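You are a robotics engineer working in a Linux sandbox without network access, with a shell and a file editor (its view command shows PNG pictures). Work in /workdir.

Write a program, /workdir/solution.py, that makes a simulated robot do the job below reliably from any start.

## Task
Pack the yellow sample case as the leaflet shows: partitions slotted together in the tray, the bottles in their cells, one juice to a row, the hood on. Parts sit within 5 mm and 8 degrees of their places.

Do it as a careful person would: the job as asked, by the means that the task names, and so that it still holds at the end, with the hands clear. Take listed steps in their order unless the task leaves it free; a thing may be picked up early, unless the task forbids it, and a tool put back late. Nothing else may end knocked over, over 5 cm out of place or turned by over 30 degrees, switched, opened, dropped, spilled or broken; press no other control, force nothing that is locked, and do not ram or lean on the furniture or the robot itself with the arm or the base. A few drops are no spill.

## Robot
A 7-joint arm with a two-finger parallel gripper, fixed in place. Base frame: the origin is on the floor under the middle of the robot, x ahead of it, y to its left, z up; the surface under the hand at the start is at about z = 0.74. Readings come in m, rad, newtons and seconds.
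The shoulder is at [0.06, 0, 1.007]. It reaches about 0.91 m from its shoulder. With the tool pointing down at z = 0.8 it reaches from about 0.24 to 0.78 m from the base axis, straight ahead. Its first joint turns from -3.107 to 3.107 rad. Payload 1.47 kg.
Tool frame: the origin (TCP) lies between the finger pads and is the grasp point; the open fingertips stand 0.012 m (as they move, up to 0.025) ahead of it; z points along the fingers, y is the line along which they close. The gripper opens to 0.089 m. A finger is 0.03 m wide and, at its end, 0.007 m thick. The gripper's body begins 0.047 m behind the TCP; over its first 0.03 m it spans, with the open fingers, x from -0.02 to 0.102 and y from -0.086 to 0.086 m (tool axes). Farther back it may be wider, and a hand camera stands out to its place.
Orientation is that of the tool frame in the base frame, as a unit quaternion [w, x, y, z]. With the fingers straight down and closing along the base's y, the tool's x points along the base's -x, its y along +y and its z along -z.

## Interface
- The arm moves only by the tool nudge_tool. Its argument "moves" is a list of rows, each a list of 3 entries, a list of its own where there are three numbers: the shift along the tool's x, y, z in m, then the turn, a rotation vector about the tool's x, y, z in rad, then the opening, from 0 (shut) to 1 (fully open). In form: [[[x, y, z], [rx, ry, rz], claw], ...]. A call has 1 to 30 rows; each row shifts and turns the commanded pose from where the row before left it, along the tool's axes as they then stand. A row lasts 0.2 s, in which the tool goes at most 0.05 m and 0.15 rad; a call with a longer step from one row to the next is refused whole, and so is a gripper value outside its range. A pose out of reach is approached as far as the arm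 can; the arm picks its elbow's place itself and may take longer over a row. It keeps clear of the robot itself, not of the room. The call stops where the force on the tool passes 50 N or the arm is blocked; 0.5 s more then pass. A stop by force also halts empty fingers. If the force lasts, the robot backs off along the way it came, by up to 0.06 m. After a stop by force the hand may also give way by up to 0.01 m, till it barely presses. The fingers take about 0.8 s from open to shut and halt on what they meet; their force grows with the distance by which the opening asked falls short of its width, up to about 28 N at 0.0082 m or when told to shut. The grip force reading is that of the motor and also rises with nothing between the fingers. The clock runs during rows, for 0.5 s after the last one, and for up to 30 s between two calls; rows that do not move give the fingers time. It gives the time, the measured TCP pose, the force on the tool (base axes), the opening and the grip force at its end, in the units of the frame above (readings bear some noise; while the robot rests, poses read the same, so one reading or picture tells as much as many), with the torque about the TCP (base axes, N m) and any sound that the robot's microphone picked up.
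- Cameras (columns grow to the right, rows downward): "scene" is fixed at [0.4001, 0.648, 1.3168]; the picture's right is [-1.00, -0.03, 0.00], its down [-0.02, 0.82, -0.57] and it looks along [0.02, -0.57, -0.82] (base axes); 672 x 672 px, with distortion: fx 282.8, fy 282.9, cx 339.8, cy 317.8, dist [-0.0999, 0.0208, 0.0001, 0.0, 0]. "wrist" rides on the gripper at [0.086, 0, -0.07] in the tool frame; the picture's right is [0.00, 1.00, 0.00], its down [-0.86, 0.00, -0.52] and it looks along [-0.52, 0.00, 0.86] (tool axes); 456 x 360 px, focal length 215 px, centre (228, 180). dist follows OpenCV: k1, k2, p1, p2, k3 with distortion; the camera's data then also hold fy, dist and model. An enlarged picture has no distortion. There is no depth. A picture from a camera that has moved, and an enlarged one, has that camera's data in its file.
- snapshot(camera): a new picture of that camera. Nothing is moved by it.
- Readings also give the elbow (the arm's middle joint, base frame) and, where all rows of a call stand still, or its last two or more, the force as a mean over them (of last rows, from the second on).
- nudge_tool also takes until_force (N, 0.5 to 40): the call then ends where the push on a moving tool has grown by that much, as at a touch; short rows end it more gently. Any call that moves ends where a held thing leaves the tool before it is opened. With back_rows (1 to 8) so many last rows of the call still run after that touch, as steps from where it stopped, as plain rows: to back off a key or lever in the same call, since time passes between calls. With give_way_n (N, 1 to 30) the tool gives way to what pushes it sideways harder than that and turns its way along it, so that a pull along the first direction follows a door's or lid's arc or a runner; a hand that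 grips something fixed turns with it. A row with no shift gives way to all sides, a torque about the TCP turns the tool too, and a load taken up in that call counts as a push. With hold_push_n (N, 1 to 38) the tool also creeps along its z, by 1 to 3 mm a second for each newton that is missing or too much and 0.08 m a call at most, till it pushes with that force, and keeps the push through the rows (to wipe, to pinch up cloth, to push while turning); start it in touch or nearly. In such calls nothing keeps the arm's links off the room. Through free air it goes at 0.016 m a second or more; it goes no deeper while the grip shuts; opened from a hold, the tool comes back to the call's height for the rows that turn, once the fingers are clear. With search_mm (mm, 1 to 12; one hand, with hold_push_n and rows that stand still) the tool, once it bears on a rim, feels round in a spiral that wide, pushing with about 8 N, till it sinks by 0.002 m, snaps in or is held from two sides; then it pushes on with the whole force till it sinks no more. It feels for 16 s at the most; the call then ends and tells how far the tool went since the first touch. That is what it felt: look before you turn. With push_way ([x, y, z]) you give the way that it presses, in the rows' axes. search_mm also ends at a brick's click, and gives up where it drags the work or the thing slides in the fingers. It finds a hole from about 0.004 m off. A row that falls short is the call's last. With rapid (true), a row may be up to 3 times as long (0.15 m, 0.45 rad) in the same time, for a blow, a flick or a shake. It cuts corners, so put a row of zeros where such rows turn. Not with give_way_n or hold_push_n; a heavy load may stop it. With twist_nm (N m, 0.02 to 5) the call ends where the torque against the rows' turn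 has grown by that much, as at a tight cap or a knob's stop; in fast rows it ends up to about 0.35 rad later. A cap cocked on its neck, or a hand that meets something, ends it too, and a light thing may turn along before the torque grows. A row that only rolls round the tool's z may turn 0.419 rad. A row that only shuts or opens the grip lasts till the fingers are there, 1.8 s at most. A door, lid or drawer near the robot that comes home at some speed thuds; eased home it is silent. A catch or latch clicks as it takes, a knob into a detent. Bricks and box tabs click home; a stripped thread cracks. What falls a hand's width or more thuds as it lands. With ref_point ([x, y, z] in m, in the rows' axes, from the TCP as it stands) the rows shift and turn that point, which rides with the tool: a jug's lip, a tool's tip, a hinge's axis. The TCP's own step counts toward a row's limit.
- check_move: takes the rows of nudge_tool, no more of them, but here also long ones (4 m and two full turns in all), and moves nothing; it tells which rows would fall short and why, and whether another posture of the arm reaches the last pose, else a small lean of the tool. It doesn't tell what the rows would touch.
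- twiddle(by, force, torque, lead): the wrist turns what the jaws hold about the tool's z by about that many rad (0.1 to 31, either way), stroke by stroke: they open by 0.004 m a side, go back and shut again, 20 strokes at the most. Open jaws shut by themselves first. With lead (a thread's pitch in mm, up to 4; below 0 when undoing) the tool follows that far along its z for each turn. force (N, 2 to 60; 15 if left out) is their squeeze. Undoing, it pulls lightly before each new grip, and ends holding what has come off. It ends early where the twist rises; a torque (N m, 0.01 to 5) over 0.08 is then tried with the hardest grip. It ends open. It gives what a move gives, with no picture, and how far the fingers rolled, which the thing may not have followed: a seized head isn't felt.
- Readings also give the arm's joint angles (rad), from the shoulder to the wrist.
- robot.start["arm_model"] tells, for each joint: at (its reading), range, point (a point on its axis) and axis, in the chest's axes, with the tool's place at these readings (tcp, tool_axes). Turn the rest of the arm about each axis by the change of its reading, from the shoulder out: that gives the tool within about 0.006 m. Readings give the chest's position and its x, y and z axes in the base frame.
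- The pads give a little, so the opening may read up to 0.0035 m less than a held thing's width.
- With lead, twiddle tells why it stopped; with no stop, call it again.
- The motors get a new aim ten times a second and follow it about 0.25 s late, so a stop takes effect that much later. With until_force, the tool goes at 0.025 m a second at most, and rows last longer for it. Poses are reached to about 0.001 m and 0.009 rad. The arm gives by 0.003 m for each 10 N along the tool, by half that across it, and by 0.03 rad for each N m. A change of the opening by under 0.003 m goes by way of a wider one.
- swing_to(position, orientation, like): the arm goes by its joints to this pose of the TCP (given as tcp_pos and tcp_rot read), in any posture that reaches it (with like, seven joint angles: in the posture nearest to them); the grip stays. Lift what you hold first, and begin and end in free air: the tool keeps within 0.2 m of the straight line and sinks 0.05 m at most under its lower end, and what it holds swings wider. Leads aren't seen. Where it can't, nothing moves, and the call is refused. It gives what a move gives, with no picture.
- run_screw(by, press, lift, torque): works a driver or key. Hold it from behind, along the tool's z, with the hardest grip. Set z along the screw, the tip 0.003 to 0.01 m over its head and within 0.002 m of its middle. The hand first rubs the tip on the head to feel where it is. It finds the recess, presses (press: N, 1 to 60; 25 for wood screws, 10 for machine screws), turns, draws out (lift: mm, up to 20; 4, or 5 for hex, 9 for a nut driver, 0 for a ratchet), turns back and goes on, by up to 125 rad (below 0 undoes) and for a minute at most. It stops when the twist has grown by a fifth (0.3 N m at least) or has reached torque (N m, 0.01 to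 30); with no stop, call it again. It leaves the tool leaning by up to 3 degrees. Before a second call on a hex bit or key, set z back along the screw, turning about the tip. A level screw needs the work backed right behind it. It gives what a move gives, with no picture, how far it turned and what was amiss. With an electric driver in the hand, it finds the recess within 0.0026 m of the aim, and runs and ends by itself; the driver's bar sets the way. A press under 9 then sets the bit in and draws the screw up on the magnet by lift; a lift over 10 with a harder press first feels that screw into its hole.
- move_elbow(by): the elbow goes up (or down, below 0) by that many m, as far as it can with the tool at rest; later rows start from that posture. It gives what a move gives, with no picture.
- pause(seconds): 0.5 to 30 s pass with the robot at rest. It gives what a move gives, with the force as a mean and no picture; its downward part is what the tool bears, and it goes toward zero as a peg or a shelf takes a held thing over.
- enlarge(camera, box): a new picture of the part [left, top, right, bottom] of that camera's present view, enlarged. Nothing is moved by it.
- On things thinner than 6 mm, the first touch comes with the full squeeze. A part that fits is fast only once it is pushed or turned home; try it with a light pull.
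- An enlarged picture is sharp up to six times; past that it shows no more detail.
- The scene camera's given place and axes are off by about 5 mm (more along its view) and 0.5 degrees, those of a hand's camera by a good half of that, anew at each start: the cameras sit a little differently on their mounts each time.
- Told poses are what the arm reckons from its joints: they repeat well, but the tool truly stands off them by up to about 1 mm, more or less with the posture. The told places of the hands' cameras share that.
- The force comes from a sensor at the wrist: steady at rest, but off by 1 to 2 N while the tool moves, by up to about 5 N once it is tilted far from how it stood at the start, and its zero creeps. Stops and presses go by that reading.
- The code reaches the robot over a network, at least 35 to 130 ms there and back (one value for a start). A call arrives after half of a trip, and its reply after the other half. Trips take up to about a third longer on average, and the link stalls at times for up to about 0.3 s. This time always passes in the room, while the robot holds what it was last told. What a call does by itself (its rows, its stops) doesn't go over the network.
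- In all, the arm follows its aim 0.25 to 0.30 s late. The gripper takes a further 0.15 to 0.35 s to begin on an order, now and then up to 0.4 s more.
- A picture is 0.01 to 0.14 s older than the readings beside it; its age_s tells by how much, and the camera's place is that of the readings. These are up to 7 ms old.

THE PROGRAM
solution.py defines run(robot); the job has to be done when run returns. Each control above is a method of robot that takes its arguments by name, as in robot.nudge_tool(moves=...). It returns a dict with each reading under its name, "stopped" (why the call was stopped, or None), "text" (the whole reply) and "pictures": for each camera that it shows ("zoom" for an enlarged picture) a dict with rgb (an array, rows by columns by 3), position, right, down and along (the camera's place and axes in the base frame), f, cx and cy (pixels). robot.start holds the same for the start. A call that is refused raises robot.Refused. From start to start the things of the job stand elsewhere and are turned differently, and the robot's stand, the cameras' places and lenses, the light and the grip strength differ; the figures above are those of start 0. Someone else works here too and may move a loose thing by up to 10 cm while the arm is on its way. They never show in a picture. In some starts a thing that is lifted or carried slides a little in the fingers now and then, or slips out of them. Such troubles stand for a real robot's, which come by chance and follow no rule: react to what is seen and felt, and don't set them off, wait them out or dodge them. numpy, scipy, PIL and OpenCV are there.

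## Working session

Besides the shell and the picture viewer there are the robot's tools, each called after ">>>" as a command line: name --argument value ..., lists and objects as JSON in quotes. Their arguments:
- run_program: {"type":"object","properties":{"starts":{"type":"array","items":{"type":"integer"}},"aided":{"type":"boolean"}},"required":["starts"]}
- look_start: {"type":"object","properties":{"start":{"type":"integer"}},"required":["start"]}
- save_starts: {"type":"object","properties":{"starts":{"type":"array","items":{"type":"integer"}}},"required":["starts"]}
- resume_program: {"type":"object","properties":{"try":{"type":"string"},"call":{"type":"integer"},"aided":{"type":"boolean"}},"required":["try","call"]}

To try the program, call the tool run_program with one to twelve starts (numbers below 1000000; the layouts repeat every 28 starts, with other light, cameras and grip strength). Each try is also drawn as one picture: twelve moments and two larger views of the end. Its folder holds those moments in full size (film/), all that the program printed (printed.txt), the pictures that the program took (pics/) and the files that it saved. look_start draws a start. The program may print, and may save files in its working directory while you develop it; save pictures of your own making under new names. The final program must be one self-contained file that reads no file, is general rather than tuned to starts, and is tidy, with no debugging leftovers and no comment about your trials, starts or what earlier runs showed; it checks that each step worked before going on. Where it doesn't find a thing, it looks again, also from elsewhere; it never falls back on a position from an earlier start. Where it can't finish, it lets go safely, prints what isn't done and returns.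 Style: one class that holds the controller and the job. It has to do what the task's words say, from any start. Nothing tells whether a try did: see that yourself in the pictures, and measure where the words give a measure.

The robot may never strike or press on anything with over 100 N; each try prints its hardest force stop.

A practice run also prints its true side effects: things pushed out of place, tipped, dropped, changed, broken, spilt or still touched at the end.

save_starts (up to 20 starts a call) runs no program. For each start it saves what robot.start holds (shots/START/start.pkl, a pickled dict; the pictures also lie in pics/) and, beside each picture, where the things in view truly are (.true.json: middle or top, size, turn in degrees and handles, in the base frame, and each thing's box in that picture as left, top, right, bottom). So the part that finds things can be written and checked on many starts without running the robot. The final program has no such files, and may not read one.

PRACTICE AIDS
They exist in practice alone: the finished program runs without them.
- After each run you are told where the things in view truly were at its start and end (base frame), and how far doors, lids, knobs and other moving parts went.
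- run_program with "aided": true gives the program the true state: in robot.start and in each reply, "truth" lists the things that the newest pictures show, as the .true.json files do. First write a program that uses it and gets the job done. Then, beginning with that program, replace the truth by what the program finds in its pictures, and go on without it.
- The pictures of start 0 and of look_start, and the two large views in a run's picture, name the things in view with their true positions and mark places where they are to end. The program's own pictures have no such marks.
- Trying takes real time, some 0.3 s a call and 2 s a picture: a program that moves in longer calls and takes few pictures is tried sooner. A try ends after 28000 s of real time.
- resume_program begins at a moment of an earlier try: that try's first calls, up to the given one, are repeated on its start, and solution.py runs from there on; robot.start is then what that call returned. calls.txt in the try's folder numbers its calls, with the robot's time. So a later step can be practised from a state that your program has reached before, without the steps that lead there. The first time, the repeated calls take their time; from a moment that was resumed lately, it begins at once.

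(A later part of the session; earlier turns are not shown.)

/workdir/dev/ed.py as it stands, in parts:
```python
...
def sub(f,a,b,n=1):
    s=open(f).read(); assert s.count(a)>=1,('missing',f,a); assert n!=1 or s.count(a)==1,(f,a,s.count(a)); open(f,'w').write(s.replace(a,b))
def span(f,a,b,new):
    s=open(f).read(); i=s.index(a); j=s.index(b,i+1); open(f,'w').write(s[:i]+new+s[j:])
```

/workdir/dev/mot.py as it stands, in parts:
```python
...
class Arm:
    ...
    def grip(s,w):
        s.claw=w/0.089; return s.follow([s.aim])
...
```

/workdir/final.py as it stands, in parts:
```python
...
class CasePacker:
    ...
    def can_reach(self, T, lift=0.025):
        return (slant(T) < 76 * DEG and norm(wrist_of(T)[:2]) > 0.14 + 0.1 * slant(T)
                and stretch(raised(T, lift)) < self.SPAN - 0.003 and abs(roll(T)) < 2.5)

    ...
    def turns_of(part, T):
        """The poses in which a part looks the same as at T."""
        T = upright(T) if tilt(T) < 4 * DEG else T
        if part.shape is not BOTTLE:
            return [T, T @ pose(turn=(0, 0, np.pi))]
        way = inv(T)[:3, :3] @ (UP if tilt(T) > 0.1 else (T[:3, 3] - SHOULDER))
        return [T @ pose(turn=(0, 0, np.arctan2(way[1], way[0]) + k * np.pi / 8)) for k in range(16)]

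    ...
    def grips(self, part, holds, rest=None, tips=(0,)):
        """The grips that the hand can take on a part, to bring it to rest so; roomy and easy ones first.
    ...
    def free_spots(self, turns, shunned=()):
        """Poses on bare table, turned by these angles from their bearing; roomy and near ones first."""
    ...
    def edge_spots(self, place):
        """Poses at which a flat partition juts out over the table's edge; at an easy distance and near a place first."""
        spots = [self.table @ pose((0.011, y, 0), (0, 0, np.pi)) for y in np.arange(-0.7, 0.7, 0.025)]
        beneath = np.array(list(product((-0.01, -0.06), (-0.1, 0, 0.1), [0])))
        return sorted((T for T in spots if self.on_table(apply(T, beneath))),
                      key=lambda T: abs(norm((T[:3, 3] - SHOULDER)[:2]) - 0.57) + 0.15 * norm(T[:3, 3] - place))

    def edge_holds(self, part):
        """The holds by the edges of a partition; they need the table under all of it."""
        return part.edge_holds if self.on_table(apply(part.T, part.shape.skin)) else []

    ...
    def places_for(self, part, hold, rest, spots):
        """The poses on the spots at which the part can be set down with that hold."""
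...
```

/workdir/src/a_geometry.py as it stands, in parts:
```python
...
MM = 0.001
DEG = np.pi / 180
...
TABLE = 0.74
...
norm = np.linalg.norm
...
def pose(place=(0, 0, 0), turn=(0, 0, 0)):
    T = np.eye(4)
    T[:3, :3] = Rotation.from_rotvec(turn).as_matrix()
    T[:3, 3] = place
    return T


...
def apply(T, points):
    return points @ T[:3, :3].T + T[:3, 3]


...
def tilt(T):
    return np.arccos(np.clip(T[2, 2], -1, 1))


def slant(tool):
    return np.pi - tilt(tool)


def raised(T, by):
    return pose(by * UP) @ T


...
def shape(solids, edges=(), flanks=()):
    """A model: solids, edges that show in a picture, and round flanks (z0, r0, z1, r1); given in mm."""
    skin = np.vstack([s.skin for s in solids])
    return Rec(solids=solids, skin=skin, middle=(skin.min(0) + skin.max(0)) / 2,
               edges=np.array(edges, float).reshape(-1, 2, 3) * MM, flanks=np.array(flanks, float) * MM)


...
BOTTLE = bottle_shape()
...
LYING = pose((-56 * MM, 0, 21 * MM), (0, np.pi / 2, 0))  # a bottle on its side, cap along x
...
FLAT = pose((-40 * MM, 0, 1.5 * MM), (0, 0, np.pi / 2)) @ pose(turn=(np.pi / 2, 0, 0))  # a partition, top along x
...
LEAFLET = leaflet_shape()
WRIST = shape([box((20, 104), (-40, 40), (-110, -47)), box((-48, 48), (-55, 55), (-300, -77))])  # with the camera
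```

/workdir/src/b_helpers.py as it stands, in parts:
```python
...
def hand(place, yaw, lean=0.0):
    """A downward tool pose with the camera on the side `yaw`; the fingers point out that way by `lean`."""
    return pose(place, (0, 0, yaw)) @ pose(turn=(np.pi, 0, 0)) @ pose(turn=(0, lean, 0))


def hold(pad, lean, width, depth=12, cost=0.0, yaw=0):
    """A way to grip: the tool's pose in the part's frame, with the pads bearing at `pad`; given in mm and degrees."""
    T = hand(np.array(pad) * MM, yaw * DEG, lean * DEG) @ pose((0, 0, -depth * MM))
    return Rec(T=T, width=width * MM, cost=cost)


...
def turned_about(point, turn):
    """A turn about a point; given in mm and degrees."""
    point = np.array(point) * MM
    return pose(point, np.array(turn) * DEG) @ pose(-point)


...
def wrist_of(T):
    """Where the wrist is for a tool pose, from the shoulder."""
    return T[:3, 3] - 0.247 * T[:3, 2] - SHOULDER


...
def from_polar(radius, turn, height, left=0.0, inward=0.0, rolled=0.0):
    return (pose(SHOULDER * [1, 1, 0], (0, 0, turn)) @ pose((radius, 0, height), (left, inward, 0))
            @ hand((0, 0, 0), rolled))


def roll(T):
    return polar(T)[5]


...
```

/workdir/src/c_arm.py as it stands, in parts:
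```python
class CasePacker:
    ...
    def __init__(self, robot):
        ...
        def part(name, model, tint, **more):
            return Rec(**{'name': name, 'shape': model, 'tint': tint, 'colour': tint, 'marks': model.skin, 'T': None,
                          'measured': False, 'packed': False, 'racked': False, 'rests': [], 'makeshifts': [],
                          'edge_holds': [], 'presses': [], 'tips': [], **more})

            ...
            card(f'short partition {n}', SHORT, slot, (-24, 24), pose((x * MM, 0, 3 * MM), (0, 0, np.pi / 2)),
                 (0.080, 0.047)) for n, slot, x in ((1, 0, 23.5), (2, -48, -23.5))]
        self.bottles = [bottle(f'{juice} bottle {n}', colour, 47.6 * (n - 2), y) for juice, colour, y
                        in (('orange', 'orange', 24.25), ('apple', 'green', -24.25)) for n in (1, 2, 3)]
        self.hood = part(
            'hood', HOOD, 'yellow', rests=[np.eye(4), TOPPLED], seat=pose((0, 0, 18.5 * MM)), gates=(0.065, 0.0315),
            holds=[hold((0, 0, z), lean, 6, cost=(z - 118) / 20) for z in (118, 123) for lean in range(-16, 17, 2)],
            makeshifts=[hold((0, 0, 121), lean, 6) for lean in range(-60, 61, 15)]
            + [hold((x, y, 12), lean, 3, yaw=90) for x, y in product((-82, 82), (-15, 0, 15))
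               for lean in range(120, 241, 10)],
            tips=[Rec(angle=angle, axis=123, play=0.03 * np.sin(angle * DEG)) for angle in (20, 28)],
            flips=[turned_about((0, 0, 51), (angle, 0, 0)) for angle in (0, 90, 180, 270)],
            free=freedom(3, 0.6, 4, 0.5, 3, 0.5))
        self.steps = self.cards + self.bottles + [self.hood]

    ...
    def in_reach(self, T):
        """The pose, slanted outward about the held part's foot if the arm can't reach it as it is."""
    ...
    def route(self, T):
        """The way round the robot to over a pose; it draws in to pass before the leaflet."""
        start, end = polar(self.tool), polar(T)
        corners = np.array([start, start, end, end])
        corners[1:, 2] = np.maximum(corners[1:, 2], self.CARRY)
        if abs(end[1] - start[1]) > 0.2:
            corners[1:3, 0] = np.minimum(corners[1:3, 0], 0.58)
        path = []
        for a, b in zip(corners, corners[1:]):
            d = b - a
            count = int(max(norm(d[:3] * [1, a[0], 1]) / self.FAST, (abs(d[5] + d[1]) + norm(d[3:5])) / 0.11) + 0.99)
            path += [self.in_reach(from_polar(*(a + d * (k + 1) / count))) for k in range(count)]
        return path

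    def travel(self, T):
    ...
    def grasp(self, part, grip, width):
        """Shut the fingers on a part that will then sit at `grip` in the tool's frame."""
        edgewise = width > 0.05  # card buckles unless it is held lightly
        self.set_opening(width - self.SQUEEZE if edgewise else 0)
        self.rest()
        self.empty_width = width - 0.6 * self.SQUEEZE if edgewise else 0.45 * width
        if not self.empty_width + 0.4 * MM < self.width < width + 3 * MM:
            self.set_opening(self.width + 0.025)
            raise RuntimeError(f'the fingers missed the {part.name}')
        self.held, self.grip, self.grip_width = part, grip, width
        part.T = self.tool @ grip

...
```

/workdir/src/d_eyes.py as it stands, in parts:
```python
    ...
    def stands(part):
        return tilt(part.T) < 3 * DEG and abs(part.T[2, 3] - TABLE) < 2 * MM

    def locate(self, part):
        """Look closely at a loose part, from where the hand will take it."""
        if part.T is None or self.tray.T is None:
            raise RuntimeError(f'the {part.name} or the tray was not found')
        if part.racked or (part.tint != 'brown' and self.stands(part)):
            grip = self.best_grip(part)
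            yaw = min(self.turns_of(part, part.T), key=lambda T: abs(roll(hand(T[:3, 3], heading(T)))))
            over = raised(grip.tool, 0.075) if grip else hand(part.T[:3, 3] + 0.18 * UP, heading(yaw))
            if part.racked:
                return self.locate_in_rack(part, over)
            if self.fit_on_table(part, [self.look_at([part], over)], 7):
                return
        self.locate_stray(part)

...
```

```bash
cd /workdir && cat src/e_job.py
```

```text
    # ---------------------------------------------------------------- planning

    def room_for(self, solids, T, but=()):
        """The room between solids at a pose and the known things, but for the given ones."""
        near = [p for p in self.known() + [self.leaflet] if p not in but and norm(p.T[:2, 3] - T[:2, 3]) < 0.45]
        return gap_to(solids, np.vstack([apply(inv(T) @ p.T, p.shape.skin) for p in near])) if near else 1.0

    def can_reach(self, T, lift=0.025):
        return (slant(T) < 76 * DEG and norm(wrist_of(T)[:2]) > 0.14 + 0.1 * slant(T)
                and stretch(raised(T, lift)) < self.SPAN - 0.003 and abs(roll(T)) < 2.5)

    def hand_room(self, T, opening, but=()):
        """The room that the hand has at a pose; none if it would meet the table."""
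        fingers = hand_shape(opening)
        over_table = apply(inv(self.table) @ T, np.vstack([fingers.skin, WRIST.skin]))
        if ((over_table[:, 0] > -3 * MM) & (over_table[:, 2] < 0)).any():
            return -1.0
        return self.room_for(fingers.solids + WRIST.solids, T, but)

    @staticmethod
    def turns_of(part, T):
        """The poses in which a part looks the same as at T."""
        T = upright(T) if tilt(T) < 4 * DEG else T
        if part.shape is not BOTTLE:
            return [T, T @ pose(turn=(0, 0, np.pi))]
        way = inv(T)[:3, :3] @ (UP if tilt(T) > 0.1 else (T[:3, 3] - SHOULDER))
        return [T @ pose(turn=(0, 0, np.arctan2(way[1], way[0]) + k * np.pi / 8)) for k in range(16)]

    def grip_room(self, part, grip):
        """The room between the open hand and other things; none if it would meet the part itself."""
        skin = apply(inv(grip.tool) @ part.T, part.shape.skin)
        if gap_to(hand_shape(grip.opening).solids + WRIST.solids, skin) < -MM:
            return -1.0
        return self.hand_room(grip.tool, grip.opening, [part])

    def grips(self, part, holds, rest=None, tips=(0,)):
        """The grips that the hand can take on a part, to bring it to rest so; roomy and easy ones first.
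        The closing fingers can tip a lying partition up, by so many degrees."""
        found = []
        for turned, tip in product(self.turns_of(part, part.T), tips):
            T = min((turned @ pose(turn=(way * tip * DEG, 0, 0)) for way in (1, -1)), key=tilt)
            for way, (play, tight) in product(holds, ((0.024, 0), (0.009, 0.3))):
                tool, at_rest = T @ way.T, 0 if rest is None else slant(rest @ way.T)
                if at_rest < 70 * DEG and self.can_reach(tool):
                    opening = min(way.width + play + 0.13 * np.sin(tip * DEG), 0.088)
                    awkward = 0.1 * abs(roll(tool)) + 3 * slant(tool) * max(0.42 - norm(wrist_of(tool)[:2]), 0)
                    cost = np.hypot(slant(tool), at_rest) + awkward + way.cost + tight + 1.2 * tip * DEG
                    found.append(Rec(tool=tool, hold=way, opening=opening, cost=cost, room=None))
        whim = 0.2 * max(self.mishaps - 1, 0)  # what keeps going wrong is tried in another way
        found.sort(key=lambda grip: grip.cost + whim * self.random.random())
        for least, most in ((0.007, 2), (0.002, 0.007), (-0.002, 0.002)):
            for grip in found:
                if grip.room is None:
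                    grip.room = self.grip_room(part, grip)
                if least < grip.room <= most and self.joints_allow(grip.tool):
                    yield grip

    def seat_for(self, part, hold):
        """The part's pose in the tray, turned so that the hand can put it there with that hold; or None."""
        entry = part.gates[-1 if part is self.hood else 0] + 0.005
        seats = [S for S in self.turns_of(part, self.tray.T @ part.seat) if self.can_reach(S @ hold.T, entry)]
        for S in sorted(seats, key=lambda S: abs(roll(S @ hold.T))):
            if self.hand_room(S @ hold.T, hold.width + 0.01, [part]) > 0:
                return inv(self.tray.T) @ S

    def righting_grips(self, part, holds):
        """The grips with which a part can be held upright."""
        lies = part.tint == 'brown' and tilt(part.T) > 35 * DEG
        return self.grips(part, holds, np.eye(4), (0, 12, 25) if lies else (0,))

    def best_grip(self, part):
        """The best grip with which a part can go straight into the tray; or None."""
        if part.shape is BOTTLE and tilt(part.T) > 35 * DEG:  # it would swing about its cap
            return None
        grips = self.righting_grips(part, part.holds)
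        return next((grip for grip in grips if self.seat_for(part, grip.hold) is not None), None)

    def free_spots(self, turns, shunned=()):
        """Poses on bare table, turned by these angles from their bearing; roomy and near ones first."""
        spots = self.table_grid(0.035, 0.33, 0.67)
        spots = spots[apply(inv(self.table), spots)[:, 0] > 0.06]
        taken = [apply(p.T, p.shape.skin) for p in self.known() + [self.leaflet] if p is not self.held]
        room = cKDTree(np.vstack(taken + list(shunned))[:, :2]).query(spots[:, :2])[0]
        merit = np.minimum(room, 0.14) - 0.12 * norm(spots - self.tool[:3, 3], axis=1)
        spots = [s for s in spots[np.argsort(-merit)[:80]] if self.on_table(s + np.array(circle(0, 0.065, 12)))]
        return [pose(spot, (0, 0, bearing(spot) + turn * DEG)) for spot in spots[:20] for turn in turns]

    def edge_spots(self, place):
        """Poses at which a flat partition juts out over the table's edge; at an easy distance and near a place first."""
        spots = [self.table @ pose((0.011, y, 0), (0, 0, np.pi)) for y in np.arange(-0.7, 0.7, 0.025)]
        beneath = np.array(list(product((-0.01, -0.06), (-0.1, 0, 0.1), [0])))
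        return sorted((T for T in spots if self.on_table(apply(T, beneath))),
                      key=lambda T: abs(norm((T[:3, 3] - SHOULDER)[:2]) - 0.57) + 0.15 * norm(T[:3, 3] - place))

    def edge_holds(self, part):
        """The holds by the edges of a partition; they need the table under all of it."""
        return part.edge_holds if self.on_table(apply(part.T, part.shape.skin)) else []

    def resting_places(self, part):
        """Where a stray part could be put, the better kind first: the holds to take it by, how it would rest,
        the spots, and the holds by which it is to be taken from there."""
        half_turns = np.eye(4), pose(turn=(0, 0, np.pi))
        if part.shape is BOTTLE:
            yield part.makeshifts, np.eye(4), self.free_spots(range(0, 360, 30)), part.holds
            for turn in half_turns:
                yield part.makeshifts, LYING @ turn, self.free_spots((180, 135, -135, 90, -90)), part.makeshifts
        if part.tint == 'brown':
            for turn in half_turns:
                yield self.edge_holds(part), FLAT @ turn, self.edge_spots(part.T[:3, 3]), part.holds

    def places_for(self, part, hold, rest, spots):
        """The poses on the spots at which the part can be set down with that hold."""
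        for spot in spots:
            T = spot @ rest
            if (self.can_reach(T @ hold.T) and self.room_for(part.shape.solids, T, [part]) > 0.02
                    and self.hand_room(T @ hold.T, min(hold.width + 0.024, 0.088), [part]) > 0.006
                    and self.joints_allow(T @ hold.T)):
                yield T

    def plan_move(self, part):
        """A grip on a stray part and a pose to bring it to, from which it can be set upright; or None."""
        for holds, rest, spots, later in self.resting_places(part):
            tried = []
            for grip in self.grips(part, holds, rest):
                if any(grip.hold is way for way in tried):
                    continue
                tried.append(grip.hold)
                for T in self.places_for(part, grip.hold, rest, spots):
                    with supposed(part, T):
                        second = next(self.righting_grips(part, later), None)
                    if second and second.room > 0.002:
                        return Rec(grip=grip, T=T)

    def plan_drag(self, part):
        """Where to press on a part that lies on the table, and a shift that gives it more room; or None."""
        skin = apply(part.T, part.shape.skin)
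        if skin[:, 2].max() > TABLE + np.ptp(part.shape.skin[:, 1]) + 0.006 and self.mishaps < 2:
            return None  # it would take along what it lies on
        tools = [T @ way for T in self.turns_of(part, part.T) for way in part.presses]
        tools = sorted((T for T in tools if slant(T) < 25 * DEG and self.can_reach(T) and self.on_table(T[None, :3, 3])),
                       key=slant)

        def room(shift):
            return self.room_for(part.shape.solids, pose(shift) @ part.T, [part])

        def merit(shift):
            inside = apply(inv(self.table), skin + shift)[:, 0].min()
            reach = norm((skin.mean(0) + shift - SHOULDER)[:2])
            return min(room(shift), 0.06) + min(inside, 0.02) - 0.3 * abs(reach - 0.5)

        least, before = min(room(0 * UP), 0.004) - 0.002, merit(0 * UP)
        for shift in sorted(np.array(circle(0, 0.03, 16) + circle(0, 0.06, 16)), key=merit, reverse=True):
            way = np.linspace(0 * UP, shift, 7)
            if (merit(shift) > before + 0.005 and min(map(room, way)) > least
                    and self.on_table(skin.mean(0) + shift + np.array(circle(0, 0.03, 8)))):
                for tool in tools:
                    if all(self.hand_room(pose(step) @ tool, PRESSING, [part]) > 0 for step in way):
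                        return tool, shift

    # ---------------------------------------------------------------- taking a part

    def take(self, part, grip):
        """Grip a part that has just been located."""
        self.set_opening(grip.opening)
        self.go(grip.tool @ pose((0, 0, -0.045)))
        if grip.hold.width > 0.05:  # the fingertips feel for the table and clear it again
            self.line(grip.tool @ pose((0, 0, -0.008)), self.GENTLE)
            if not self.feel(grip.tool @ pose((0, 0, 0.004)), self.CREEP, 3):
                self.line(self.tool @ pose((0, 0, -self.SKIM)))
        elif not self.feel(grip.tool, self.GENTLE, 6):
            raise RuntimeError(f'the fingers met something beside the {part.name}')
        missed_by = (inv(grip.tool) @ self.tool)[:3, 3] * [1, 0, 1]
        self.grasp(part, inv(grip.hold.T @ pose(missed_by)), grip.hold.width)

    def lift(self):
        self.held.racked = False
        self.line(raised(self.tool, 0.025), self.GENTLE)
        self.rise()

    def set_down(self, T):
        """Carry the held part to a pose on the table, lower it till it touches, and let go."""
        tool = T @ inv(self.grip)
        self.go(raised(tool, 0.035))
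        self.feel(raised(tool, -0.003), 0.004, 3)
        self.release(0.024)
        self.rise()

    def put_aside(self, shunned=()):
        """Set the held part on a free spot; a partition is set on edge at a slant, from where it sinks flat."""
        part = self.held
        way = Rec(T=inv(self.grip), width=self.grip_width)
        rest = np.eye(4)
        if part.tint == 'brown':
            rest = pose(turn=(30 * DEG * (self.grip_width < 0.05), 0, 0)) @ hand((0, 0, 0), 0) @ self.grip
            skin = apply(rest, part.shape.skin)
            rest = pose(-np.r_[skin[:, :2].mean(0), skin[:, 2].min() - 2 * MM]) @ rest
        spots = self.free_spots((0, 45, -45, 90, -90, 135, -135, 180), shunned)
        T = next(self.places_for(part, way, rest, spots), None)
        if T is None:
            raise RuntimeError(f'there is no room to put the {part.name} down')
        self.set_down(T)

    def drag(self, part, tool, shift):
        """Press lightly on a lying part and draw it over the table."""
        self.set_opening(PRESSING)
        self.go(tool @ pose((0, 0, -0.045)))
        self.feel(tool @ pose((0, 0, -0.006)), self.GENTLE, 3)
        if self.feel(tool @ pose((0, 0, 0.005)), self.CREEP, 2):
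            raise RuntimeError(f'the fingers missed the {part.name}')
        self.follow(between(self.tool, pose(shift) @ self.tool, 0.003), hold_push_n=4)
        part.T = pose(shift) @ part.T
        self.line(self.tool @ pose((0, 0, -0.01)), self.CREEP)

    def standing_bottles(self):
        return [b for b in self.bottles if b.T is not None and not b.packed and self.stands(b)]

    def move_bottle_from(self, points):
        """Make room by putting aside the loose bottle that stands nearest to the points."""
        loose = self.standing_bottles()
        gaps = [norm((points - b.T[:3, 3])[:, :2], axis=1).min() for b in loose]
        if min(gaps, default=1) > 0.13:
            raise RuntimeError('there is no room to work in')
        bottle = loose[np.argmin(gaps)]
        self.locate(bottle)
        grip = self.best_grip(bottle)
        if grip is None:
            raise RuntimeError('a bottle that is in the way cannot be taken')
        self.take(bottle, grip)
        self.lift()
        self.put_aside([points])

    def make_room(self, part):
        """Move a bottle from beside a stray part, or from where that part would have to be put."""
        with ExitStack() as as_if:
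            for bottle in self.standing_bottles():
                as_if.enter_context(supposed(bottle, None if bottle is not part else part.T))
            move = self.plan_move(part)
        self.move_bottle_from(np.vstack([apply(T, part.shape.skin) for T in (part.T, move.T if move else part.T)]))

    def way_free(self, shift):
        """Whether the holder, with its partitions, can be pushed that far over the table."""
        rack = [self.holder] + self.racked()
        rim = apply(pose(shift) @ self.holder.T, np.array(list(product((-0.03, 0.03), (-0.05, 0.05), [0]))))
        return self.on_table(rim) and all(self.room_for(p.shape.solids, pose(t * shift) @ p.T, rack) > 0.004
                                          for p in rack for t in (0.25, 0.5, 0.75, 1))

    def push_holder(self, shift):
        """Slide the holder across its slots by the partition that is in the fingers."""
        if not self.feel(pose(shift) @ self.tool, 0.005, 8):
            raise RuntimeError('the holder sticks')
        self.holder.T = pose(shift) @ self.holder.T
        self.fill_rack()

    def draw_holder_in(self, card):
        """Draw the holder toward the robot until that partition can be reached."""
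        across = self.holder.T[:3, 1] * np.sign(self.holder.T[:3, 1] @ (SHOULDER - self.holder.T[:3, 3]))
        nearest = min(self.racked(), key=lambda other: norm(other.T[:3, 3] - SHOULDER))
        plain_holds = [way for way in card.holds if way.cost == 0 and slant(way.T) < 9 * DEG]
        for way in np.arange(0.012, 0.16, 0.004):
            poses = self.turns_of(card, pose((way - 0.006) * across) @ card.T)
            if any(self.can_reach(T @ way_to_hold.T) for T, way_to_hold in product(poses, plain_holds)):
                break
        if not self.way_free(way * across):
            return self.move_bottle_from(apply(pose(way * across) @ self.holder.T, HOLDER.skin))
        self.locate(nearest)
        grip = self.best_grip(nearest)
        if grip is None:
            raise RuntimeError('the holder is out of reach')
        self.take(nearest, grip)
        self.push_holder(way * across)
        self.release(0.02)

    def ease(self, part):
        """Do one thing that makes a part easier to take."""
        if part.racked:
            return self.draw_holder_in(part)
        move = self.plan_move(part)
        grip = move.grip if move else next(self.grips(part, part.makeshifts + self.edge_holds(part)), None)
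        drag = None if grip and grip.room > 0.002 else self.plan_drag(part)
        if drag:
            self.drag(part, *drag)
        elif move or (grip and grip.hold.width < 0.01):
            self.take(part, grip)
            self.lift()
            if move:
                return self.set_down(move.T)
            self.put_aside()
        else:
            self.make_room(part)

    def fetch(self, part):
        """Find a part, make it ready to be taken if need be, and lift it, unless it sits in its place."""
        for _ in range(8):
            self.locate(part)
            if self.seated(part):
                return
            grip = self.best_grip(part)
            if grip:
                break
            self.ease(part)
        else:
            raise RuntimeError(f'the {part.name} cannot be taken')
        self.take(part, grip)
        if self.racked() == [part]:
            back = self.holder.T[:3, 1] * (self.holder.T[:3, 1] @ (self.holder.home - self.holder.T)[:3, 3])
            if norm(back) > 0.015 and self.way_free(back):
                self.push_holder(back)
        self.lift()

    # ---------------------------------------------------------------- putting a part in

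    def over_seat(self, seat, height):
        """The tool pose that holds the part straight, that high over its seat."""
        return raised(self.tray.T @ seat, height) @ inv(self.grip)

    def aim(self, part, T, doubt):
        """Hold the part near a tool pose over its seat, and measure both it and the tray."""
        if part is self.hood:  # it hides the tray unless it is drawn back
            edge = apply(T @ self.grip, np.array([0.0835, 0, 0.1015]))
            camera = T @ self.mount
            ray = unit(edge - camera[:3, 3]) + unit(camera[:3, :3] @ [0, -0.8, 1])
            seen = camera[:3, 3] + ray * (TABLE + 0.05 - camera[2, 3]) / ray[2]
            T = pose((apply(T @ self.grip, np.array([0.072, 0, 0])) - seen) * [1, 1, 0]) @ T
        views = [self.look_at([self.tray, part], T)]
        skin, in_hand = part.shape.skin, apply(self.grip, part.shape.skin)
        if part is self.hood:
            rim = apply(self.tray.T, TRAY.skin[TRAY.skin[:, 2] > 0.04])
            ahead = apply(inv(self.tool), rim)[:, 0]
            views.append(self.snap(rim[ahead > ahead.max() - 0.04]))
        elif part.tint == 'brown':
            end, top = skin[:, 0] > skin[:, 0].max() - 0.005, skin[:, 2] > 0.07
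            for piece in (end & (skin[:, 2] < 0.01), end & top, top & (abs(in_hand[:, 0]) < 0.035)):
                views.append(self.snap(apply(part.T, skin[piece])))
        if self.fit_in_hand(part, views) < 0.5:
            self.put_aside()
            raise RuntimeError(f'the {part.name} has shifted too far in the fingers')
        self.grip = inv(self.tool) @ part.T
        self.confirm(self.tray, views, doubt)

    def lower_in(self, part, seat):
        """Lower the held part into its seat, feeling at each rim whether it passes. Tells whether it is home."""
        self.line(self.over_seat(seat, part.gates[0] + 0.005), self.GENTLE)
        unloaded = self.rest()
        for gate in part.gates:
            if not (self.feel(self.over_seat(seat, gate + 0.004), 0.005, 4)
                    and self.feel(self.over_seat(seat, gate - 0.004), self.CREEP, 4)
                    and self.rest() < unloaded + 1.5):
                return False
        if self.feel(self.over_seat(seat, 0.006), 0.005, 4):
            self.feel(self.over_seat(seat, -0.002), self.CREEP, 3)
        return part.T[2, 3] < TABLE + seat[2, 3] + 0.012

    def put_in(self, part):
        """Carry the held part to the tray and seat it. Tells whether it went in."""
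        if self.tray.T is None:
            raise RuntimeError('the tray was not found')
        seat = self.seat_for(part, Rec(T=inv(self.grip), width=self.grip_width))
        if seat is None:
            return False
        above = max(part.gates[0] + 0.03, 0.125 - part.seat[2, 3])
        self.aim(part, self.over_seat(seat, above), 6)
        for aside in [(0, 0, 0)] * 2 + circle(0, 1.2 * MM, 4) + circle(0, 2.4 * MM, 4):
            self.aim(part, self.over_seat(seat, above if part is self.hood else part.gates[0] + 0.012), 2)
            if self.lower_in(part, pose(aside) @ seat):
                self.release()
                self.line(raised(self.tool, 0.04), self.GENTLE)
                return True
            self.line(raised(self.tool, TABLE + seat[2, 3] + above - part.T[2, 3]), self.GENTLE)
        return False

    def seated(self, part):
        """Whether a part, as it was last measured, sits in its place."""
        D = inv(self.tray.T @ part.seat) @ part.T
        turned = abs(np.sin(heading(D))) * (part.shape is not BOTTLE)
        shifted = norm(apply(D, part.shape.middle) - part.shape.middle)
        return shifted < 0.0045 and tilt(D) < 5 * DEG and turned < 6.5 * DEG

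    def check_seats(self, parts, views):
        """Measure the parts in the tray; one that is off its place counts as unpacked. Tells whether all sit."""
        if parts != [self.hood]:
            self.confirm(self.tray, views, 3)
        for part in parts:
            fits = []
            for skew in (0, 7, -7, 14, -14, 21, -21, 28, -28) if part.shape is SHORT else (0,):
                part.packed, part.T = False, self.tray.T @ part.seat @ pose(turn=(0, 0, skew * DEG))
                free = freedom(1.5, 1.5, 3, 1.5, 1.5, 1.5 * (part.shape is not BOTTLE))
                fits.append((self.fit(part, views, free), part.T))
                if fits[0][0] > 0.6:
                    break
            support, part.T = best_of(fits)
            if support < 0.45:
                raise RuntimeError(f'the {part.name} is not in its place')
            part.packed = self.seated(part)
        return all(part.packed for part in parts)

    def check_packed(self):
        """Look into the tray. Tells whether all that has been put in still sits right."""
        views = self.look_round(self.tray, ((-0.8, 0.22), (0.8, 0.22)))
        return self.check_seats([part for part in self.steps if part.packed], views)

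    # ---------------------------------------------------------------- the job

    def tray_is_open(self):
        hood, tray = self.hood.T, self.tray.T
        return not self.held and hood is not None and tray is not None and norm((hood - tray)[:3, 3]) > 0.12

    def pack(self, part):
        if part is self.hood and self.tray_is_open() and not self.check_packed():
            return
        if self.held is not part:
            self.fetch(part)
        if not self.held:
            part.packed = True
        elif self.put_in(part):
            aside = pose((0, 0.03 * (part.tint == 'brown'), 0))
            self.check_seats([part], [self.look_at([self.tray, part], raised(self.tool, 0.04) @ aside)])
        else:
            self.put_aside()
            if self.check_packed():
                raise RuntimeError(f'the {part.name} does not go in')

    def next_step(self):
        if (self.mount == self.MOUNT).all():
            return self.calibrate()
        part = next(part for part in self.steps if not part.packed)
        if self.held and self.held is not part:
            return self.put_aside()
        self.pack(part)

    def work(self):
        """Do the steps in turn; after a mishap, get clear, look at everything again and go on."""
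        for _ in range(len(self.steps) + self.PATIENCE):
            try:
                if self.mishaps or not self.overview:
                    if self.held is self.hood:
                        self.put_aside()
                    self.survey()
                self.next_step()
                self.mishaps = 0
            except (RuntimeError, self.robot.Refused) as mishap:
                self.mishaps += 1
                print(f'{mishap}; looking again')
            if self.hood.packed:
                return

    def let_go(self):
        """Leave nothing in the fingers: set it on a free spot, or else on what is beneath it."""
        try:
            self.put_aside()
        except RuntimeError:
            if self.held:
                self.feel(raised(self.tool, TABLE - apply(self.held.T, self.held.shape.skin)[:, 2].min()), 0.005, 3)
                self.release()

    def run(self):
        try:
            self.work()
            if self.held:
                self.let_go()
            self.rise()
        except (RuntimeError, self.robot.Refused) as failure:
            print(failure)
        left = [part.name for part in self.steps if not part.packed]
        print('Not done: ' + ', '.join(left) if left else 'The case is packed.')


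def run(robot):
    CasePacker(robot).run()
```

```bash
cd /workdir && cat src/z_debug.py mk.sh dev/rp.py dev/sum.py dev/ed.py dev/t3.py
```

```text
import pickle, traceback, time as clock
np.set_printoptions(suppress=True, precision=1, linewidth=200)
LOG = open('log.txt', 'w')
def log(*a): print(*a, file=LOG, flush=True)
NAMES = {'tray': 'shelf tray', 'hood': 'case hood', 'holder': 'partition holder', 'orange bottle': 'orange juice bottle', 'apple bottle': 'apple juice bottle'}
def brief(p): return None if p.T is None else '%s t%.0f h%.0f' % ((apply(p.T, p.shape.middle) * 1e3).round().astype(int).tolist(), tilt(p.T) / DEG, heading(p.T) / DEG)
class Debug(CasePacker):
    pics = []; fits = []; truth = []; time = 0; last = None; quiet = False; events = []; merits = []
    def take_readings(self, reply):
        super().take_readings(reply); self.truth = reply.get('truth') or self.truth; self.time = reply['time']; self.last = reply
        if reply.get('stopped') or 'out of reach' in reply.get('text', '') or 'sound' in reply.get('text', ''):
            log('   t%.0f' % self.time, [l[:50] if l[0] == 's' else l[43:170] for l in reply['text'].split('\n') if l.startswith(('stopped', 'out of', 'sound'))], self.tool[:3, 3] * 1e3, self.force)
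    def view_of(self, p):
        v = super().view_of(p); v.n = len(self.pics)
        self.pics.append(dict(rgb=cv2.imencode('.png', p['rgb'])[1], f=p['f'], cx=p['cx'], cy=p['cy'], T=self.tool.copy(), w=self.width, truth=self.truth, mount=self.mount.copy(), gain=self.gain, time=self.time)); return v
    def err(self, part):
        name = part.name.rstrip(' 123'); c = [t for t in self.truth if t['name'] == NAMES.get(name, name)]
        if not c or part.T is None: return ''
        mid = apply(part.T, part.shape.middle); t = min(c, key=lambda t: norm(t['centre'] - mid))
        return 'ERR %s yaw %.1f tilt %.1f/%d' % (part.T[:3, :3].T @ (mid - t['centre']) * 1e3, 0 if part.shape is BOTTLE or t['tilt'] > 20 else (heading(part.T) / DEG - t['yaw'] + 90) % 180 - 90, tilt(part.T) / DEG, t['tilt'])
    def state(self):
        return dict(parts=[(p.name, None if p.T is None else p.T.copy(), p.packed, p.racked) for p in [self.tray, self.holder] + self.steps], table=self.table, leaflet=self.leaflet.T, overview=[v.n for v in self.overview], mount=self.mount.copy(), tool=self.tool.copy(), tone=self.table_tone, gain=self.gain, pic=len(self.pics))
    def event(self, kind, part=None):
        self.events.append(dict(self.state(), kind=kind, part=part and part.name)); return 'e%d' % (len(self.events) - 1)
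    def note(self, part, T0, views, r, free=None, frame=None):
        D = inv(T0) @ part.T
        self.fits.append(dict(name=part.name, T0=T0, T=part.T.copy(), views=[v.n for v in views], free=free, frame=frame, support=r, held=part is self.held, mount=self.mount.copy(), others=[(p.name, p.T.copy()) for p in self.known() if p is not part]))
        log('  f%d t%.0f' % (len(self.fits) - 1, self.time), part.name, 'HELD' if part is self.held else '', [v.n for v in views], '%.2f' % r, 'd', D[:3, 3] * 1e3, turn_of(D) / DEG, self.err(part))
    def fit(self, part, views, free, frame=None, mount_free=freedom()):
        T0 = part.T.copy(); r = super().fit(part, views, free, frame, mount_free)
        if self.quiet: self.tried.append((r, views))
        else: self.note(part, T0, views, r, free, frame)
        return r
    def fit_in_hand(self, part, views):
        T0 = part.T.copy(); self.quiet, self.tried = True, []; r = super().fit_in_hand(part, views); self.quiet = False; self.note(part, T0, views, r, part.free); return r
    def locate_stray(self, part):
        T0 = part.T.copy(); self.quiet, self.tried = True, []; e = self.event('stray', part)
        try: super().locate_stray(part)
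        finally:
            self.quiet = False
            if self.tried and part.T is not None: self.note(part, T0, self.tried[-1][1], max(t[0] for t in self.tried[-20:]))
            log('NOTE stray', e, part.name, brief(part), self.err(part), 'f%d' % (len(self.fits) - 1))
    def seek(self, points, tint, views, last=None):
        T, m = super().seek(points, tint, views, last); self.merits.append('%s%.0f' % (tint[0], m * 100)); return T, m
    def seek_in_space(self, *a):
        T, m = super().seek_in_space(*a); self.merits.append('S%.0f' % (m * 100)); return T, m
    def survey(self):
        self.merits = []; super().survey(); log('SURVEY', self.event('survey'), [v.n for v in self.overview], ' '.join(self.merits), 'table %.0f %.1f' % (self.table[:2, 3] @ self.table[:2, 0] * 1e3, heading(self.table) / DEG))
        log('  ', '; '.join('%s %s' % (p.name[:5], brief(p)) for p in [self.tray, self.holder] + self.steps if not p.packed and not p.racked))
    def calibrate(self):
        super().calibrate(); D = inv(self.MOUNT) @ self.mount; log('MOUNT', D[:3, 3] * 1e3, turn_of(D) * 1e3)
    def lower_in(self, part, seat):
        r = super().lower_in(part, seat); log('  lower_in', r, 'left %.1f' % ((part.T[2, 3] - TABLE - part.seat[2, 3]) * 1e3), self.force); return r
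    def ease(self, part):
        log('NOTE ease', self.event('ease', part), part.name, 't%.0f' % self.time); super().ease(part)
    def set_down(self, T):
        log('NOTE set_down', self.held.name, T[:3, 3] * 1e3, 'tilt %.0f slant %.0f' % (tilt(T) / DEG, slant(T @ inv(self.grip)) / DEG)); super().set_down(T)
    def drag(self, part, tool, shift):
        log('NOTE drag', part.name, shift * 1e3, 'slant %.0f' % (slant(tool) / DEG)); super().drag(part, tool, shift)
    def pack(self, part):
        if '!' + part.name in SCENARIO: raise SystemExit
        log('PACK', part.name, 't%.0f' % self.time); super().pack(part)
    troubles = 0
    def next_step(self):
        if self.troubles > 4 + len(SCENARIO): raise SystemError('too many troubles')
        try: super().next_step()
        except Exception as e: self.troubles += 1; log('TROUBLE', 't%.0f' % self.time, str(e), [l.split()[-1] for l in traceback.format_exc().split('\n') if 'File' in l][4:]); raise
    def grasp(self, part, grip, width):
        try: super().grasp(part, grip, width)
        finally: log('NOTE' if slant(self.tool) > .5 or width > .03 else ' ', ' grasp', part.name, 'slant %.0f roll %.2f stretch %.3f w %.1f F %.1f z %.1f' % (slant(self.tool) / DEG, roll(self.tool), stretch(self.tool), self.width * 1e3, self.last['grip_force'], self.tool[2, 3] * 1e3), self.force, 'q', np.array(self.last['joint angles']) - [bearing(self.tool[:3, 3]), 0, 0, 0, 0, 0, 0])
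    DROPS = []
    def put_in(self, part):
        if part.name in self.DROPS:
            self.DROPS.remove(part.name); u = self.dice.uniform(0, 1.05) ** 1.3
            a, b = polar(self.tool), polar(hand(self.tray.T[:3, 3] * [1, 1, 0] + 1.01 * UP, bearing(self.tray.T[:3, 3])))
            self.travel(from_polar(*(a + (b - a) * u))); d = inv(self.tool)[:3, :3] @ (unit(from_polar(*b)[:3, 3] - from_polar(*a)[:3, 3]) * self.dice.uniform(0, .025) + self.dice.normal(size=3) * .004)
            r = self.dice.normal(size=3) * .025; self.held = None; part.T = None; self.claw = (self.width + .02) / .089
            self.send([self.tool @ pose(d * k, r * k) for k in (1, 2, 3)]); log('NOTE test drop', part.name, self.tool[:3, 3] * 1e3); raise RuntimeError('test drop')
        return super().put_in(part)
    def work(self):
        for s in SCENARIO:
            if s[0] == '@':
                for p in self.steps[:[p.name for p in self.steps].index(s[1:])]: p.packed, p.racked = True, False
        if self.DROPS: self.PATIENCE += len(self.DROPS)
        super().work()
def run(robot):
    d = Debug(robot); d.dice = np.random.default_rng(int(robot.start['pictures']['wrist']['rgb'].sum())); d.DROPS = list(SCENARIO)
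    try: d.run()
    except (SystemExit, SystemError) as e: print('stop', e)
    finally: pickle.dump(dict(pics=d.pics, fits=d.fits, events=d.events), open('dbg.pkl', 'wb'))
#!/bin/sh
# usage: mk.sh [final | "python list of parts to drop on purpose"]
cd /workdir; cat src/a_*.py src/b_*.py src/c_*.py src/d_*.py src/e_*.py > final.py
if [ "$1" = final ]; then cp final.py solution.py; else cat final.py src/z_debug.py > solution.py; echo "SCENARIO = ${1:-[]}" >> solution.py; fi
python -c "import solution"
import sys,time; sys.path.insert(0,'/workdir/dev'); sys.path.insert(0,'/workdir')
from util import *
from final import *
import final
NAMES = {'tray': 'shelf tray', 'hood': 'case hood', 'holder': 'partition holder', 'orange bottle': 'orange juice bottle', 'apple bottle': 'apple juice bottle'}
class Replay(CasePacker):
    def __init__(s,run):
        super().__init__(Rec(start=dict(tcp_rot=[1,0,0,0],tcp_pos=[0,0,0],grip_width=0,ft_force=[0,0,0])))
        s.d=pickle.load(open(glob.glob(f'/workdir/runs/{run}*/dbg.pkl')[0],'rb')); s.proto={p.name:p for p in [s.tray,s.holder]+s.steps}
    def known(s): return s.others
    def view(s,n,mount=None):
        p=dict(s.d['pics'][n]); p['rgb']=cv2.imdecode(p['rgb'],1); s.tool=p['T']; s.held=None; s.width=p['w']; s.gain=p['gain']; s.mount=p['mount'] if mount is None else mount
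        v=s.view_of(p); v.truth=p['truth']; return v
    def mk(s,name,T): return Rec(**{**vars(s.proto.get(name) or s.proto[name+' 1']),'T':T.copy()})
    def setup(s,k):
        f=s.d['fits'][k]; V=[s.view(n,f['mount']) for n in f['views']]; s.others=[s.mk(*o) for o in f['others']]; return f,s.mk(f['name'],f['T0']),V
    def err(s,part,v):
        c=[t for t in v.truth if t['name']==NAMES.get(part.name.rstrip(' 123'),part.name.rstrip(' 123'))]
        if not c: return None
        mid=apply(part.T,np.array([0,0,c[0]['size'][2]/2])); t=min(c,key=lambda t:norm(t['centre']-mid))
        return np.r_[part.T[:3,:3].T@(mid-t['centre'])*1e3,0 if part.shape is BOTTLE else (heading(part.T)/DEG-t['yaw']+90)%180-90,tilt(part.T)/DEG-t['tilt']]
    def draw(s,v,parts,k=2):
        im=cv2.resize(v.rgb.astype('u1'),None,fx=k,fy=k,interpolation=cv2.INTER_CUBIC)
        for p,col in zip(parts,((0,255,255),(255,0,255),(255,255,255))*4):
            pts,_,_=s.edge_points(p,v)
            for u in pixels(v,apply(inv(v.camera)@p.T,pts)): cv2.circle(im,tuple((((u+.5)*k-.5)*8).astype(int).tolist()),10,col,-1,cv2.LINE_AA,3)
        return im
if __name__=='__main__':
    r=Replay(sys.argv[1]); ims=[]; L=[]
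    for a in sys.argv[2:]:
        if a[0]=='p': ims.append(cv2.resize(r.view(int(a[1:])).rgb.astype('u1'),None,fx=2,fy=2)); L.append(a); continue
        f,p,V=r.setup(int(a)); p.T=f['T']; ims+=[r.draw(v,[p]) for v in V]; L+=[a]*len(V)
    sheet(ims,'/tmp/s.png',2 if len(ims)<5 else 3,w=800 if len(ims)<5 else 600,labels=L)
class Scene(Replay):
    """restore the state at an event"""
    known=CasePacker.known
    def restore(s,k):
        e=s.d['events'][k]
        for n,T,pk,rk in e['parts']: p=s.proto[n]; p.T,p.packed,p.racked=T,pk,rk
        s.table,s.table_tone=e['table'],e['tone']; s.leaflet.T=e.get('leaflet'); s.overview=[s.view(n,e['mount']) for n in e['overview']]; s.gain=e['gain']
        for v in s.overview:
            s.develop(v); bare=v.in_sight&(v.classes['any']<.3); bright=v.tones[...,0]>1.6*s.table_tone; v.ground=np.float32(np.dstack([bare&bright,bare&~bright]))
        s.tool=e['tool']; s.e=e; return s.proto.get(e['part'])
import sys,glob,re
for d in sorted(glob.glob(f'/workdir/runs/{sys.argv[1]}*')):
    try: L=open(d+'/log.txt').read().split('\n')
    except Exception: print(d,'no log'); continue
    print('==',d.split('/')[-1],'layout',int(d.split('start')[-1])%28, [l for l in L if l.startswith('MOUNT')][:1])
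    cur=''; low={}
    for i,l in enumerate(L):
        if l.startswith('PACK'): cur=l[5:]
        if l.startswith(('TROUBLE','NOTE')) or 'lower_in False' in l or 'sound' in l or 'out of reach' in l and i>0: print('  ',i,cur,'|',l.strip()[:190])
        m=re.match(r'  (f\d+) t\d+ ([a-z ]+?)(?: \d)? (HELD)? ?\[[\d, ]+\] ([\d.]+) d',l)
        if m:
            k=m[2].strip()[:5]+('H' if m[3] else ''); low[k]=min(low.get(k,(9,'')),(float(m[4]),m[1]))
            e=re.search(r'ERR \[(.*?)\] yaw (\S+) tilt (\S+)/(\d+)',l)
            if e:
                v=[float(x) for x in e[1].split()]
                if max(abs(v[0]),abs(v[1]))>2.5 or abs(v[2])>4 or abs(float(e[2]))>1.3 or abs(float(e[3])-int(e[4]))>2.5: print('   ERR',l.strip()[:150])
    print('   low',' '.join(f'{k}:{v[0]:.2f}({v[1]})' for k,v in low.items() if v[0]<.72))
A,B,C,D,J,Z=['/workdir/src/'+n for n in ('a_geometry.py','b_helpers.py','c_arm.py','d_eyes.py','e_job.py','z_debug.py')]
def sub(f,a,b,n=1):
    s=open(f).read(); assert s.count(a)>=1,('missing',f,a); assert n!=1 or s.count(a)==1,(f,a,s.count(a)); open(f,'w').write(s.replace(a,b))
def span(f,a,b,new):
    s=open(f).read(); i=s.index(a); j=s.index(b,i+1); open(f,'w').write(s[:i]+new+s[j:])
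# replay locate_stray offline: python t3.py RUN e2 e4 ...
from rp import *
np.set_printoptions(precision=1,suppress=True,linewidth=200)
class S(Scene):
    def look_round(s,part,stations,margin=0): return s.V
ims=[];L=[]
for run in sys.argv[1].split(','):
  for d in sorted(glob.glob(f'/workdir/runs/{run}*')):
    r=S(d.split('/')[-1])
    ks=[int(a) for a in sys.argv[2:]] or [k for k,e in enumerate(r.d['events']) if e['kind']=='stray'][:5]
    for k in ks:
        p=r.restore(k); e=r.e
        try: r.V=[r.view(e['pic']+i) for i in range(3)]
        except IndexError: continue
        t=time.time()
        try: r.locate_stray(p); ok='ok'
        except RuntimeError: ok='FAIL'
        c=[x for x in r.V[-1].truth if x['name']==NAMES.get(p.name.rstrip(' 123'),p.name.rstrip(' 123'))]; mid=apply(p.T,p.shape.middle); x=min(c,key=lambda x:norm(x['centre']-mid)) if c else None
        print(d[-12:],k,p.name,ok,'%.1fs'%(time.time()-t),x and ((mid-x['centre'])*1e3,round(tilt(p.T)/DEG),x['tilt']), '%.2f'%r.fit(p,r.V,freedom(.1,.1,.1)))
        ims.append(r.draw(r.V[1],[p])); L.append(d[-3:]+' e%d'%k)
sheet(ims[:16],'/tmp/s.png',4,w=450,labels=L)
```

```bash
cd /workdir && cat > /tmp/e1.py <<'EOF'
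from ed import *
sub(A, """WRIST = shape(""", """HALF_TURNS = np.eye(4), pose(turn=(0, 0, np.pi))
WRIST = shape(""")
sub(C, """            + [hold((x, y, 12), lean, 3, yaw=90) for x, y in product((-82, 82), (-15, 0, 15))
               for lean in range(120, 241, 10)],""", """            + [hold((x, y, 8), lean, 3, yaw=90) for x, y in product((-82, 82), (-15, 0, 15))
               for lean in range(135, 226, 15)],""")
sub(C, """            path += [self.in_reach(from_polar(*(a + d * (k + 1) / count))) for k in range(count)]
        return path
""", """            path += [self.in_reach(self.cleared(from_polar(*(a + d * (k + 1) / count)))) for k in range(count)]
        return path

    def cleared(self, T):
        \"\"\"The pose, raised if the held part would hang down among the things on the table.\"\"\"
        if not self.held:
            return T
        return raised(T, max(TABLE + 0.135 - apply(T @ self.grip, self.held.shape.skin)[:, 2].min(), 0))
""")
sub(C, """    def grasp(self, part, grip, width):
        \"\"\"Shut the fingers on a part that will then sit at `grip` in the tool's frame.\"\"\"""",
"""    def grasp(self, part, grip, width, askew):
        \"\"\"Shut the fingers on a part that will then sit at `grip` in the tool's frame. Until it is lifted,
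        it may stand askew between them by that angle.\"\"\"""")
sub(C, "self.width < width + 3 * MM:", "self.width < width + 3 * MM + 0.035 * np.sin(askew):")
span(J, "    def grips(self", "        whim = ", '''    def grips(self, part, holds, rest=None, tips=()):
        """The grips that the hand can take on a part, to bring it to rest so; roomy and easy ones first."""
        found = []
        for turned, tip in product(self.turns_of(part, part.T), [Rec(angle=0, axis=0, play=0), *tips]):
            T = min((turned @ turned_about((0, 0, tip.axis), (way * tip.angle, 0, 0)) for way in (1, -1)), key=tilt)
            askew = tip.angle * DEG
            for way, (play, tight) in product(holds, ((0.024, 0), (0.009, 0.3))):
                tool, at_rest = T @ way.T, 0 if rest is None else slant(rest @ way.T)
                if at_rest < 70 * DEG and self.can_reach(tool):
                    opening = min(way.width + play + tip.play, 0.088)
                    awkward = 0.1 * abs(roll(tool)) + 3 * slant(tool) * max(0.42 - norm(wrist_of(tool)[:2]), 0)
                    cost = np.hypot(slant(tool), at_rest) + awkward + way.cost + tight + 1.2 * askew
                    found.append(Rec(tool=tool, hold=way, opening=opening, askew=askew, cost=cost, room=None))
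''')
span(J, "        lies = part.tint", "    def best_grip", '''        return self.grips(part, holds, np.eye(4), part.tips if tilt(part.T) > 35 * DEG else ())

''')
span(J, "        half_turns = np.eye(4), pose(turn=(0, 0, np.pi))\n", "    def places_for", '''        if part.shape is BOTTLE:
            yield part.makeshifts, np.eye(4), self.free_spots(range(0, 360, 30)), part.holds
            for turn in HALF_TURNS:
                yield part.makeshifts, LYING @ turn, self.free_spots((180, 135, -135, 90, -90)), part.makeshifts
        elif part is self.hood:
            for rest, turn in product(part.rests, HALF_TURNS):
                yield part.makeshifts, rest @ turn, self.free_spots(range(0, 360, 30)), part.holds
        else:
            for turn in HALF_TURNS:
                yield self.edge_holds(part), FLAT @ turn, self.edge_spots(part.T[:3, 3]), part.holds

''')
sub(J, "return [T, T @ pose(turn=(0, 0, np.pi))]", "return [T @ turn for turn in HALF_TURNS]")
sub(J, "grip.hold.width)\n\n    def lift", "grip.hold.width, grip.askew)\n\n    def lift")
span(J, "        rest = np.eye(4)\n        if part.tint == 'brown':", "        if T is None:", '''        rests = [rest @ turn for rest, turn in product(part.rests, HALF_TURNS)]
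        if part.tint == 'brown':
            rest = pose(turn=(30 * DEG * (self.grip_width < 0.05), 0, 0)) @ hand((0, 0, 0), 0) @ self.grip
            skin = apply(rest, part.shape.skin)
            rests = [pose(-np.r_[skin[:, :2].mean(0), skin[:, 2].min() - 2 * MM]) @ rest]
        spots = self.free_spots((0, 45, -45, 90, -90, 135, -135, 180), shunned)
        T = next((T for rest in rests for T in self.places_for(part, way, rest, spots)), None)
''')
sub(D, """        if part.racked or (part.tint != 'brown' and self.stands(part)):""",
"""        in_doubt = part.tint == 'brown' or (part is self.hood and self.mishaps)  # the hood looks alike on its side
        if part.racked or (self.stands(part) and not in_doubt):""")
sub(Z, """    def grasp(self, part, grip, width):
        try: super().grasp(part, grip, width)""", """    def grasp(self, part, grip, width, askew):
        try: super().grasp(part, grip, width, askew)""")
EOF
PYTHONPATH=dev python /tmp/e1.py && ./mk.sh && cat dev/t9.py | head -30; ls dev; ls runs | tail -15
```

```text
# replay all distinct locate_stray events: python t9.py shard nshards
from rp import *
np.set_printoptions(precision=1,suppress=True,linewidth=200)
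class S(Scene):
    def look_round(s,part,stations,margin=0): return s.V
n=0
for d in sorted(glob.glob('/workdir/runs/0[2-9]*'))[::-1]:
    try: r=S(d.split('/')[-1])
    except Exception: continue
    seen=[]
    for k,e in enumerate(r.d['events']):
        if e['kind']!='stray': continue
        try: tr=r.d['pics'][e['pic']+2]['truth']
        except IndexError: continue
        name=e['part'].rstrip(' 123'); T=[T for nm,T,_,_ in e['parts'] if nm==e['part']][0]; mid=apply(T,r.proto[e['part']].shape.middle)
        c=[x for x in tr if x['name']==NAMES.get(name,name)]
        if not c: continue
        x=min(c,key=lambda x:norm(x['centre']-mid))
        if norm(x['centre']-mid)>.08 or any(norm(np.array(x['centre'])-s)<.004 for s in seen): continue
        seen.append(x['centre']); n+=1
        if n%int(sys.argv[2])!=int(sys.argv[1]): continue
        p=r.restore(k); r.V=[r.view(e['pic']+i) for i in range(3)]; t=time.time()
        try: r.locate_stray(p); ok='ok'
        except RuntimeError: ok='FAIL'
        err=(apply(p.T,p.shape.middle)-x['centre'])*1e3
        print(d[-12:],k,p.name[:8],ok,'BAD' if ok=='ok' and (norm(err)>5 or abs(tilt(p.T)/DEG-x['tilt'])>5) else '','%.0fs'%(time.time()-t),err,round(tilt(p.T)/DEG),x['tilt'],'%.2f'%r.fit(p,r.V,freedom(.1,.1,.1)),flush=True)
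base.py
bench.py
cal8.npy
e1.py
e2.py
e20.py
e3.py
e4.py
e5.py
e6.py
e7.py
ed.py
geo0.py
m1.py
m2.py
m3.py
mot.py
reach.py
rp.py
sheet.py
sum.py
t1.py
t10.py
t11.py
t12.py
t13.py
t2.py
t3.py
t4.py
t5.py
t6.py
t7.py
t8.py
t9.py
util.py
035_start298
035_start299
035_start301
035_start302
035_start303
035_start304
035_start306
036_start288
036_start303
036_start309
036_start311
036_start314
036_start318
036_start322
036_start327
```

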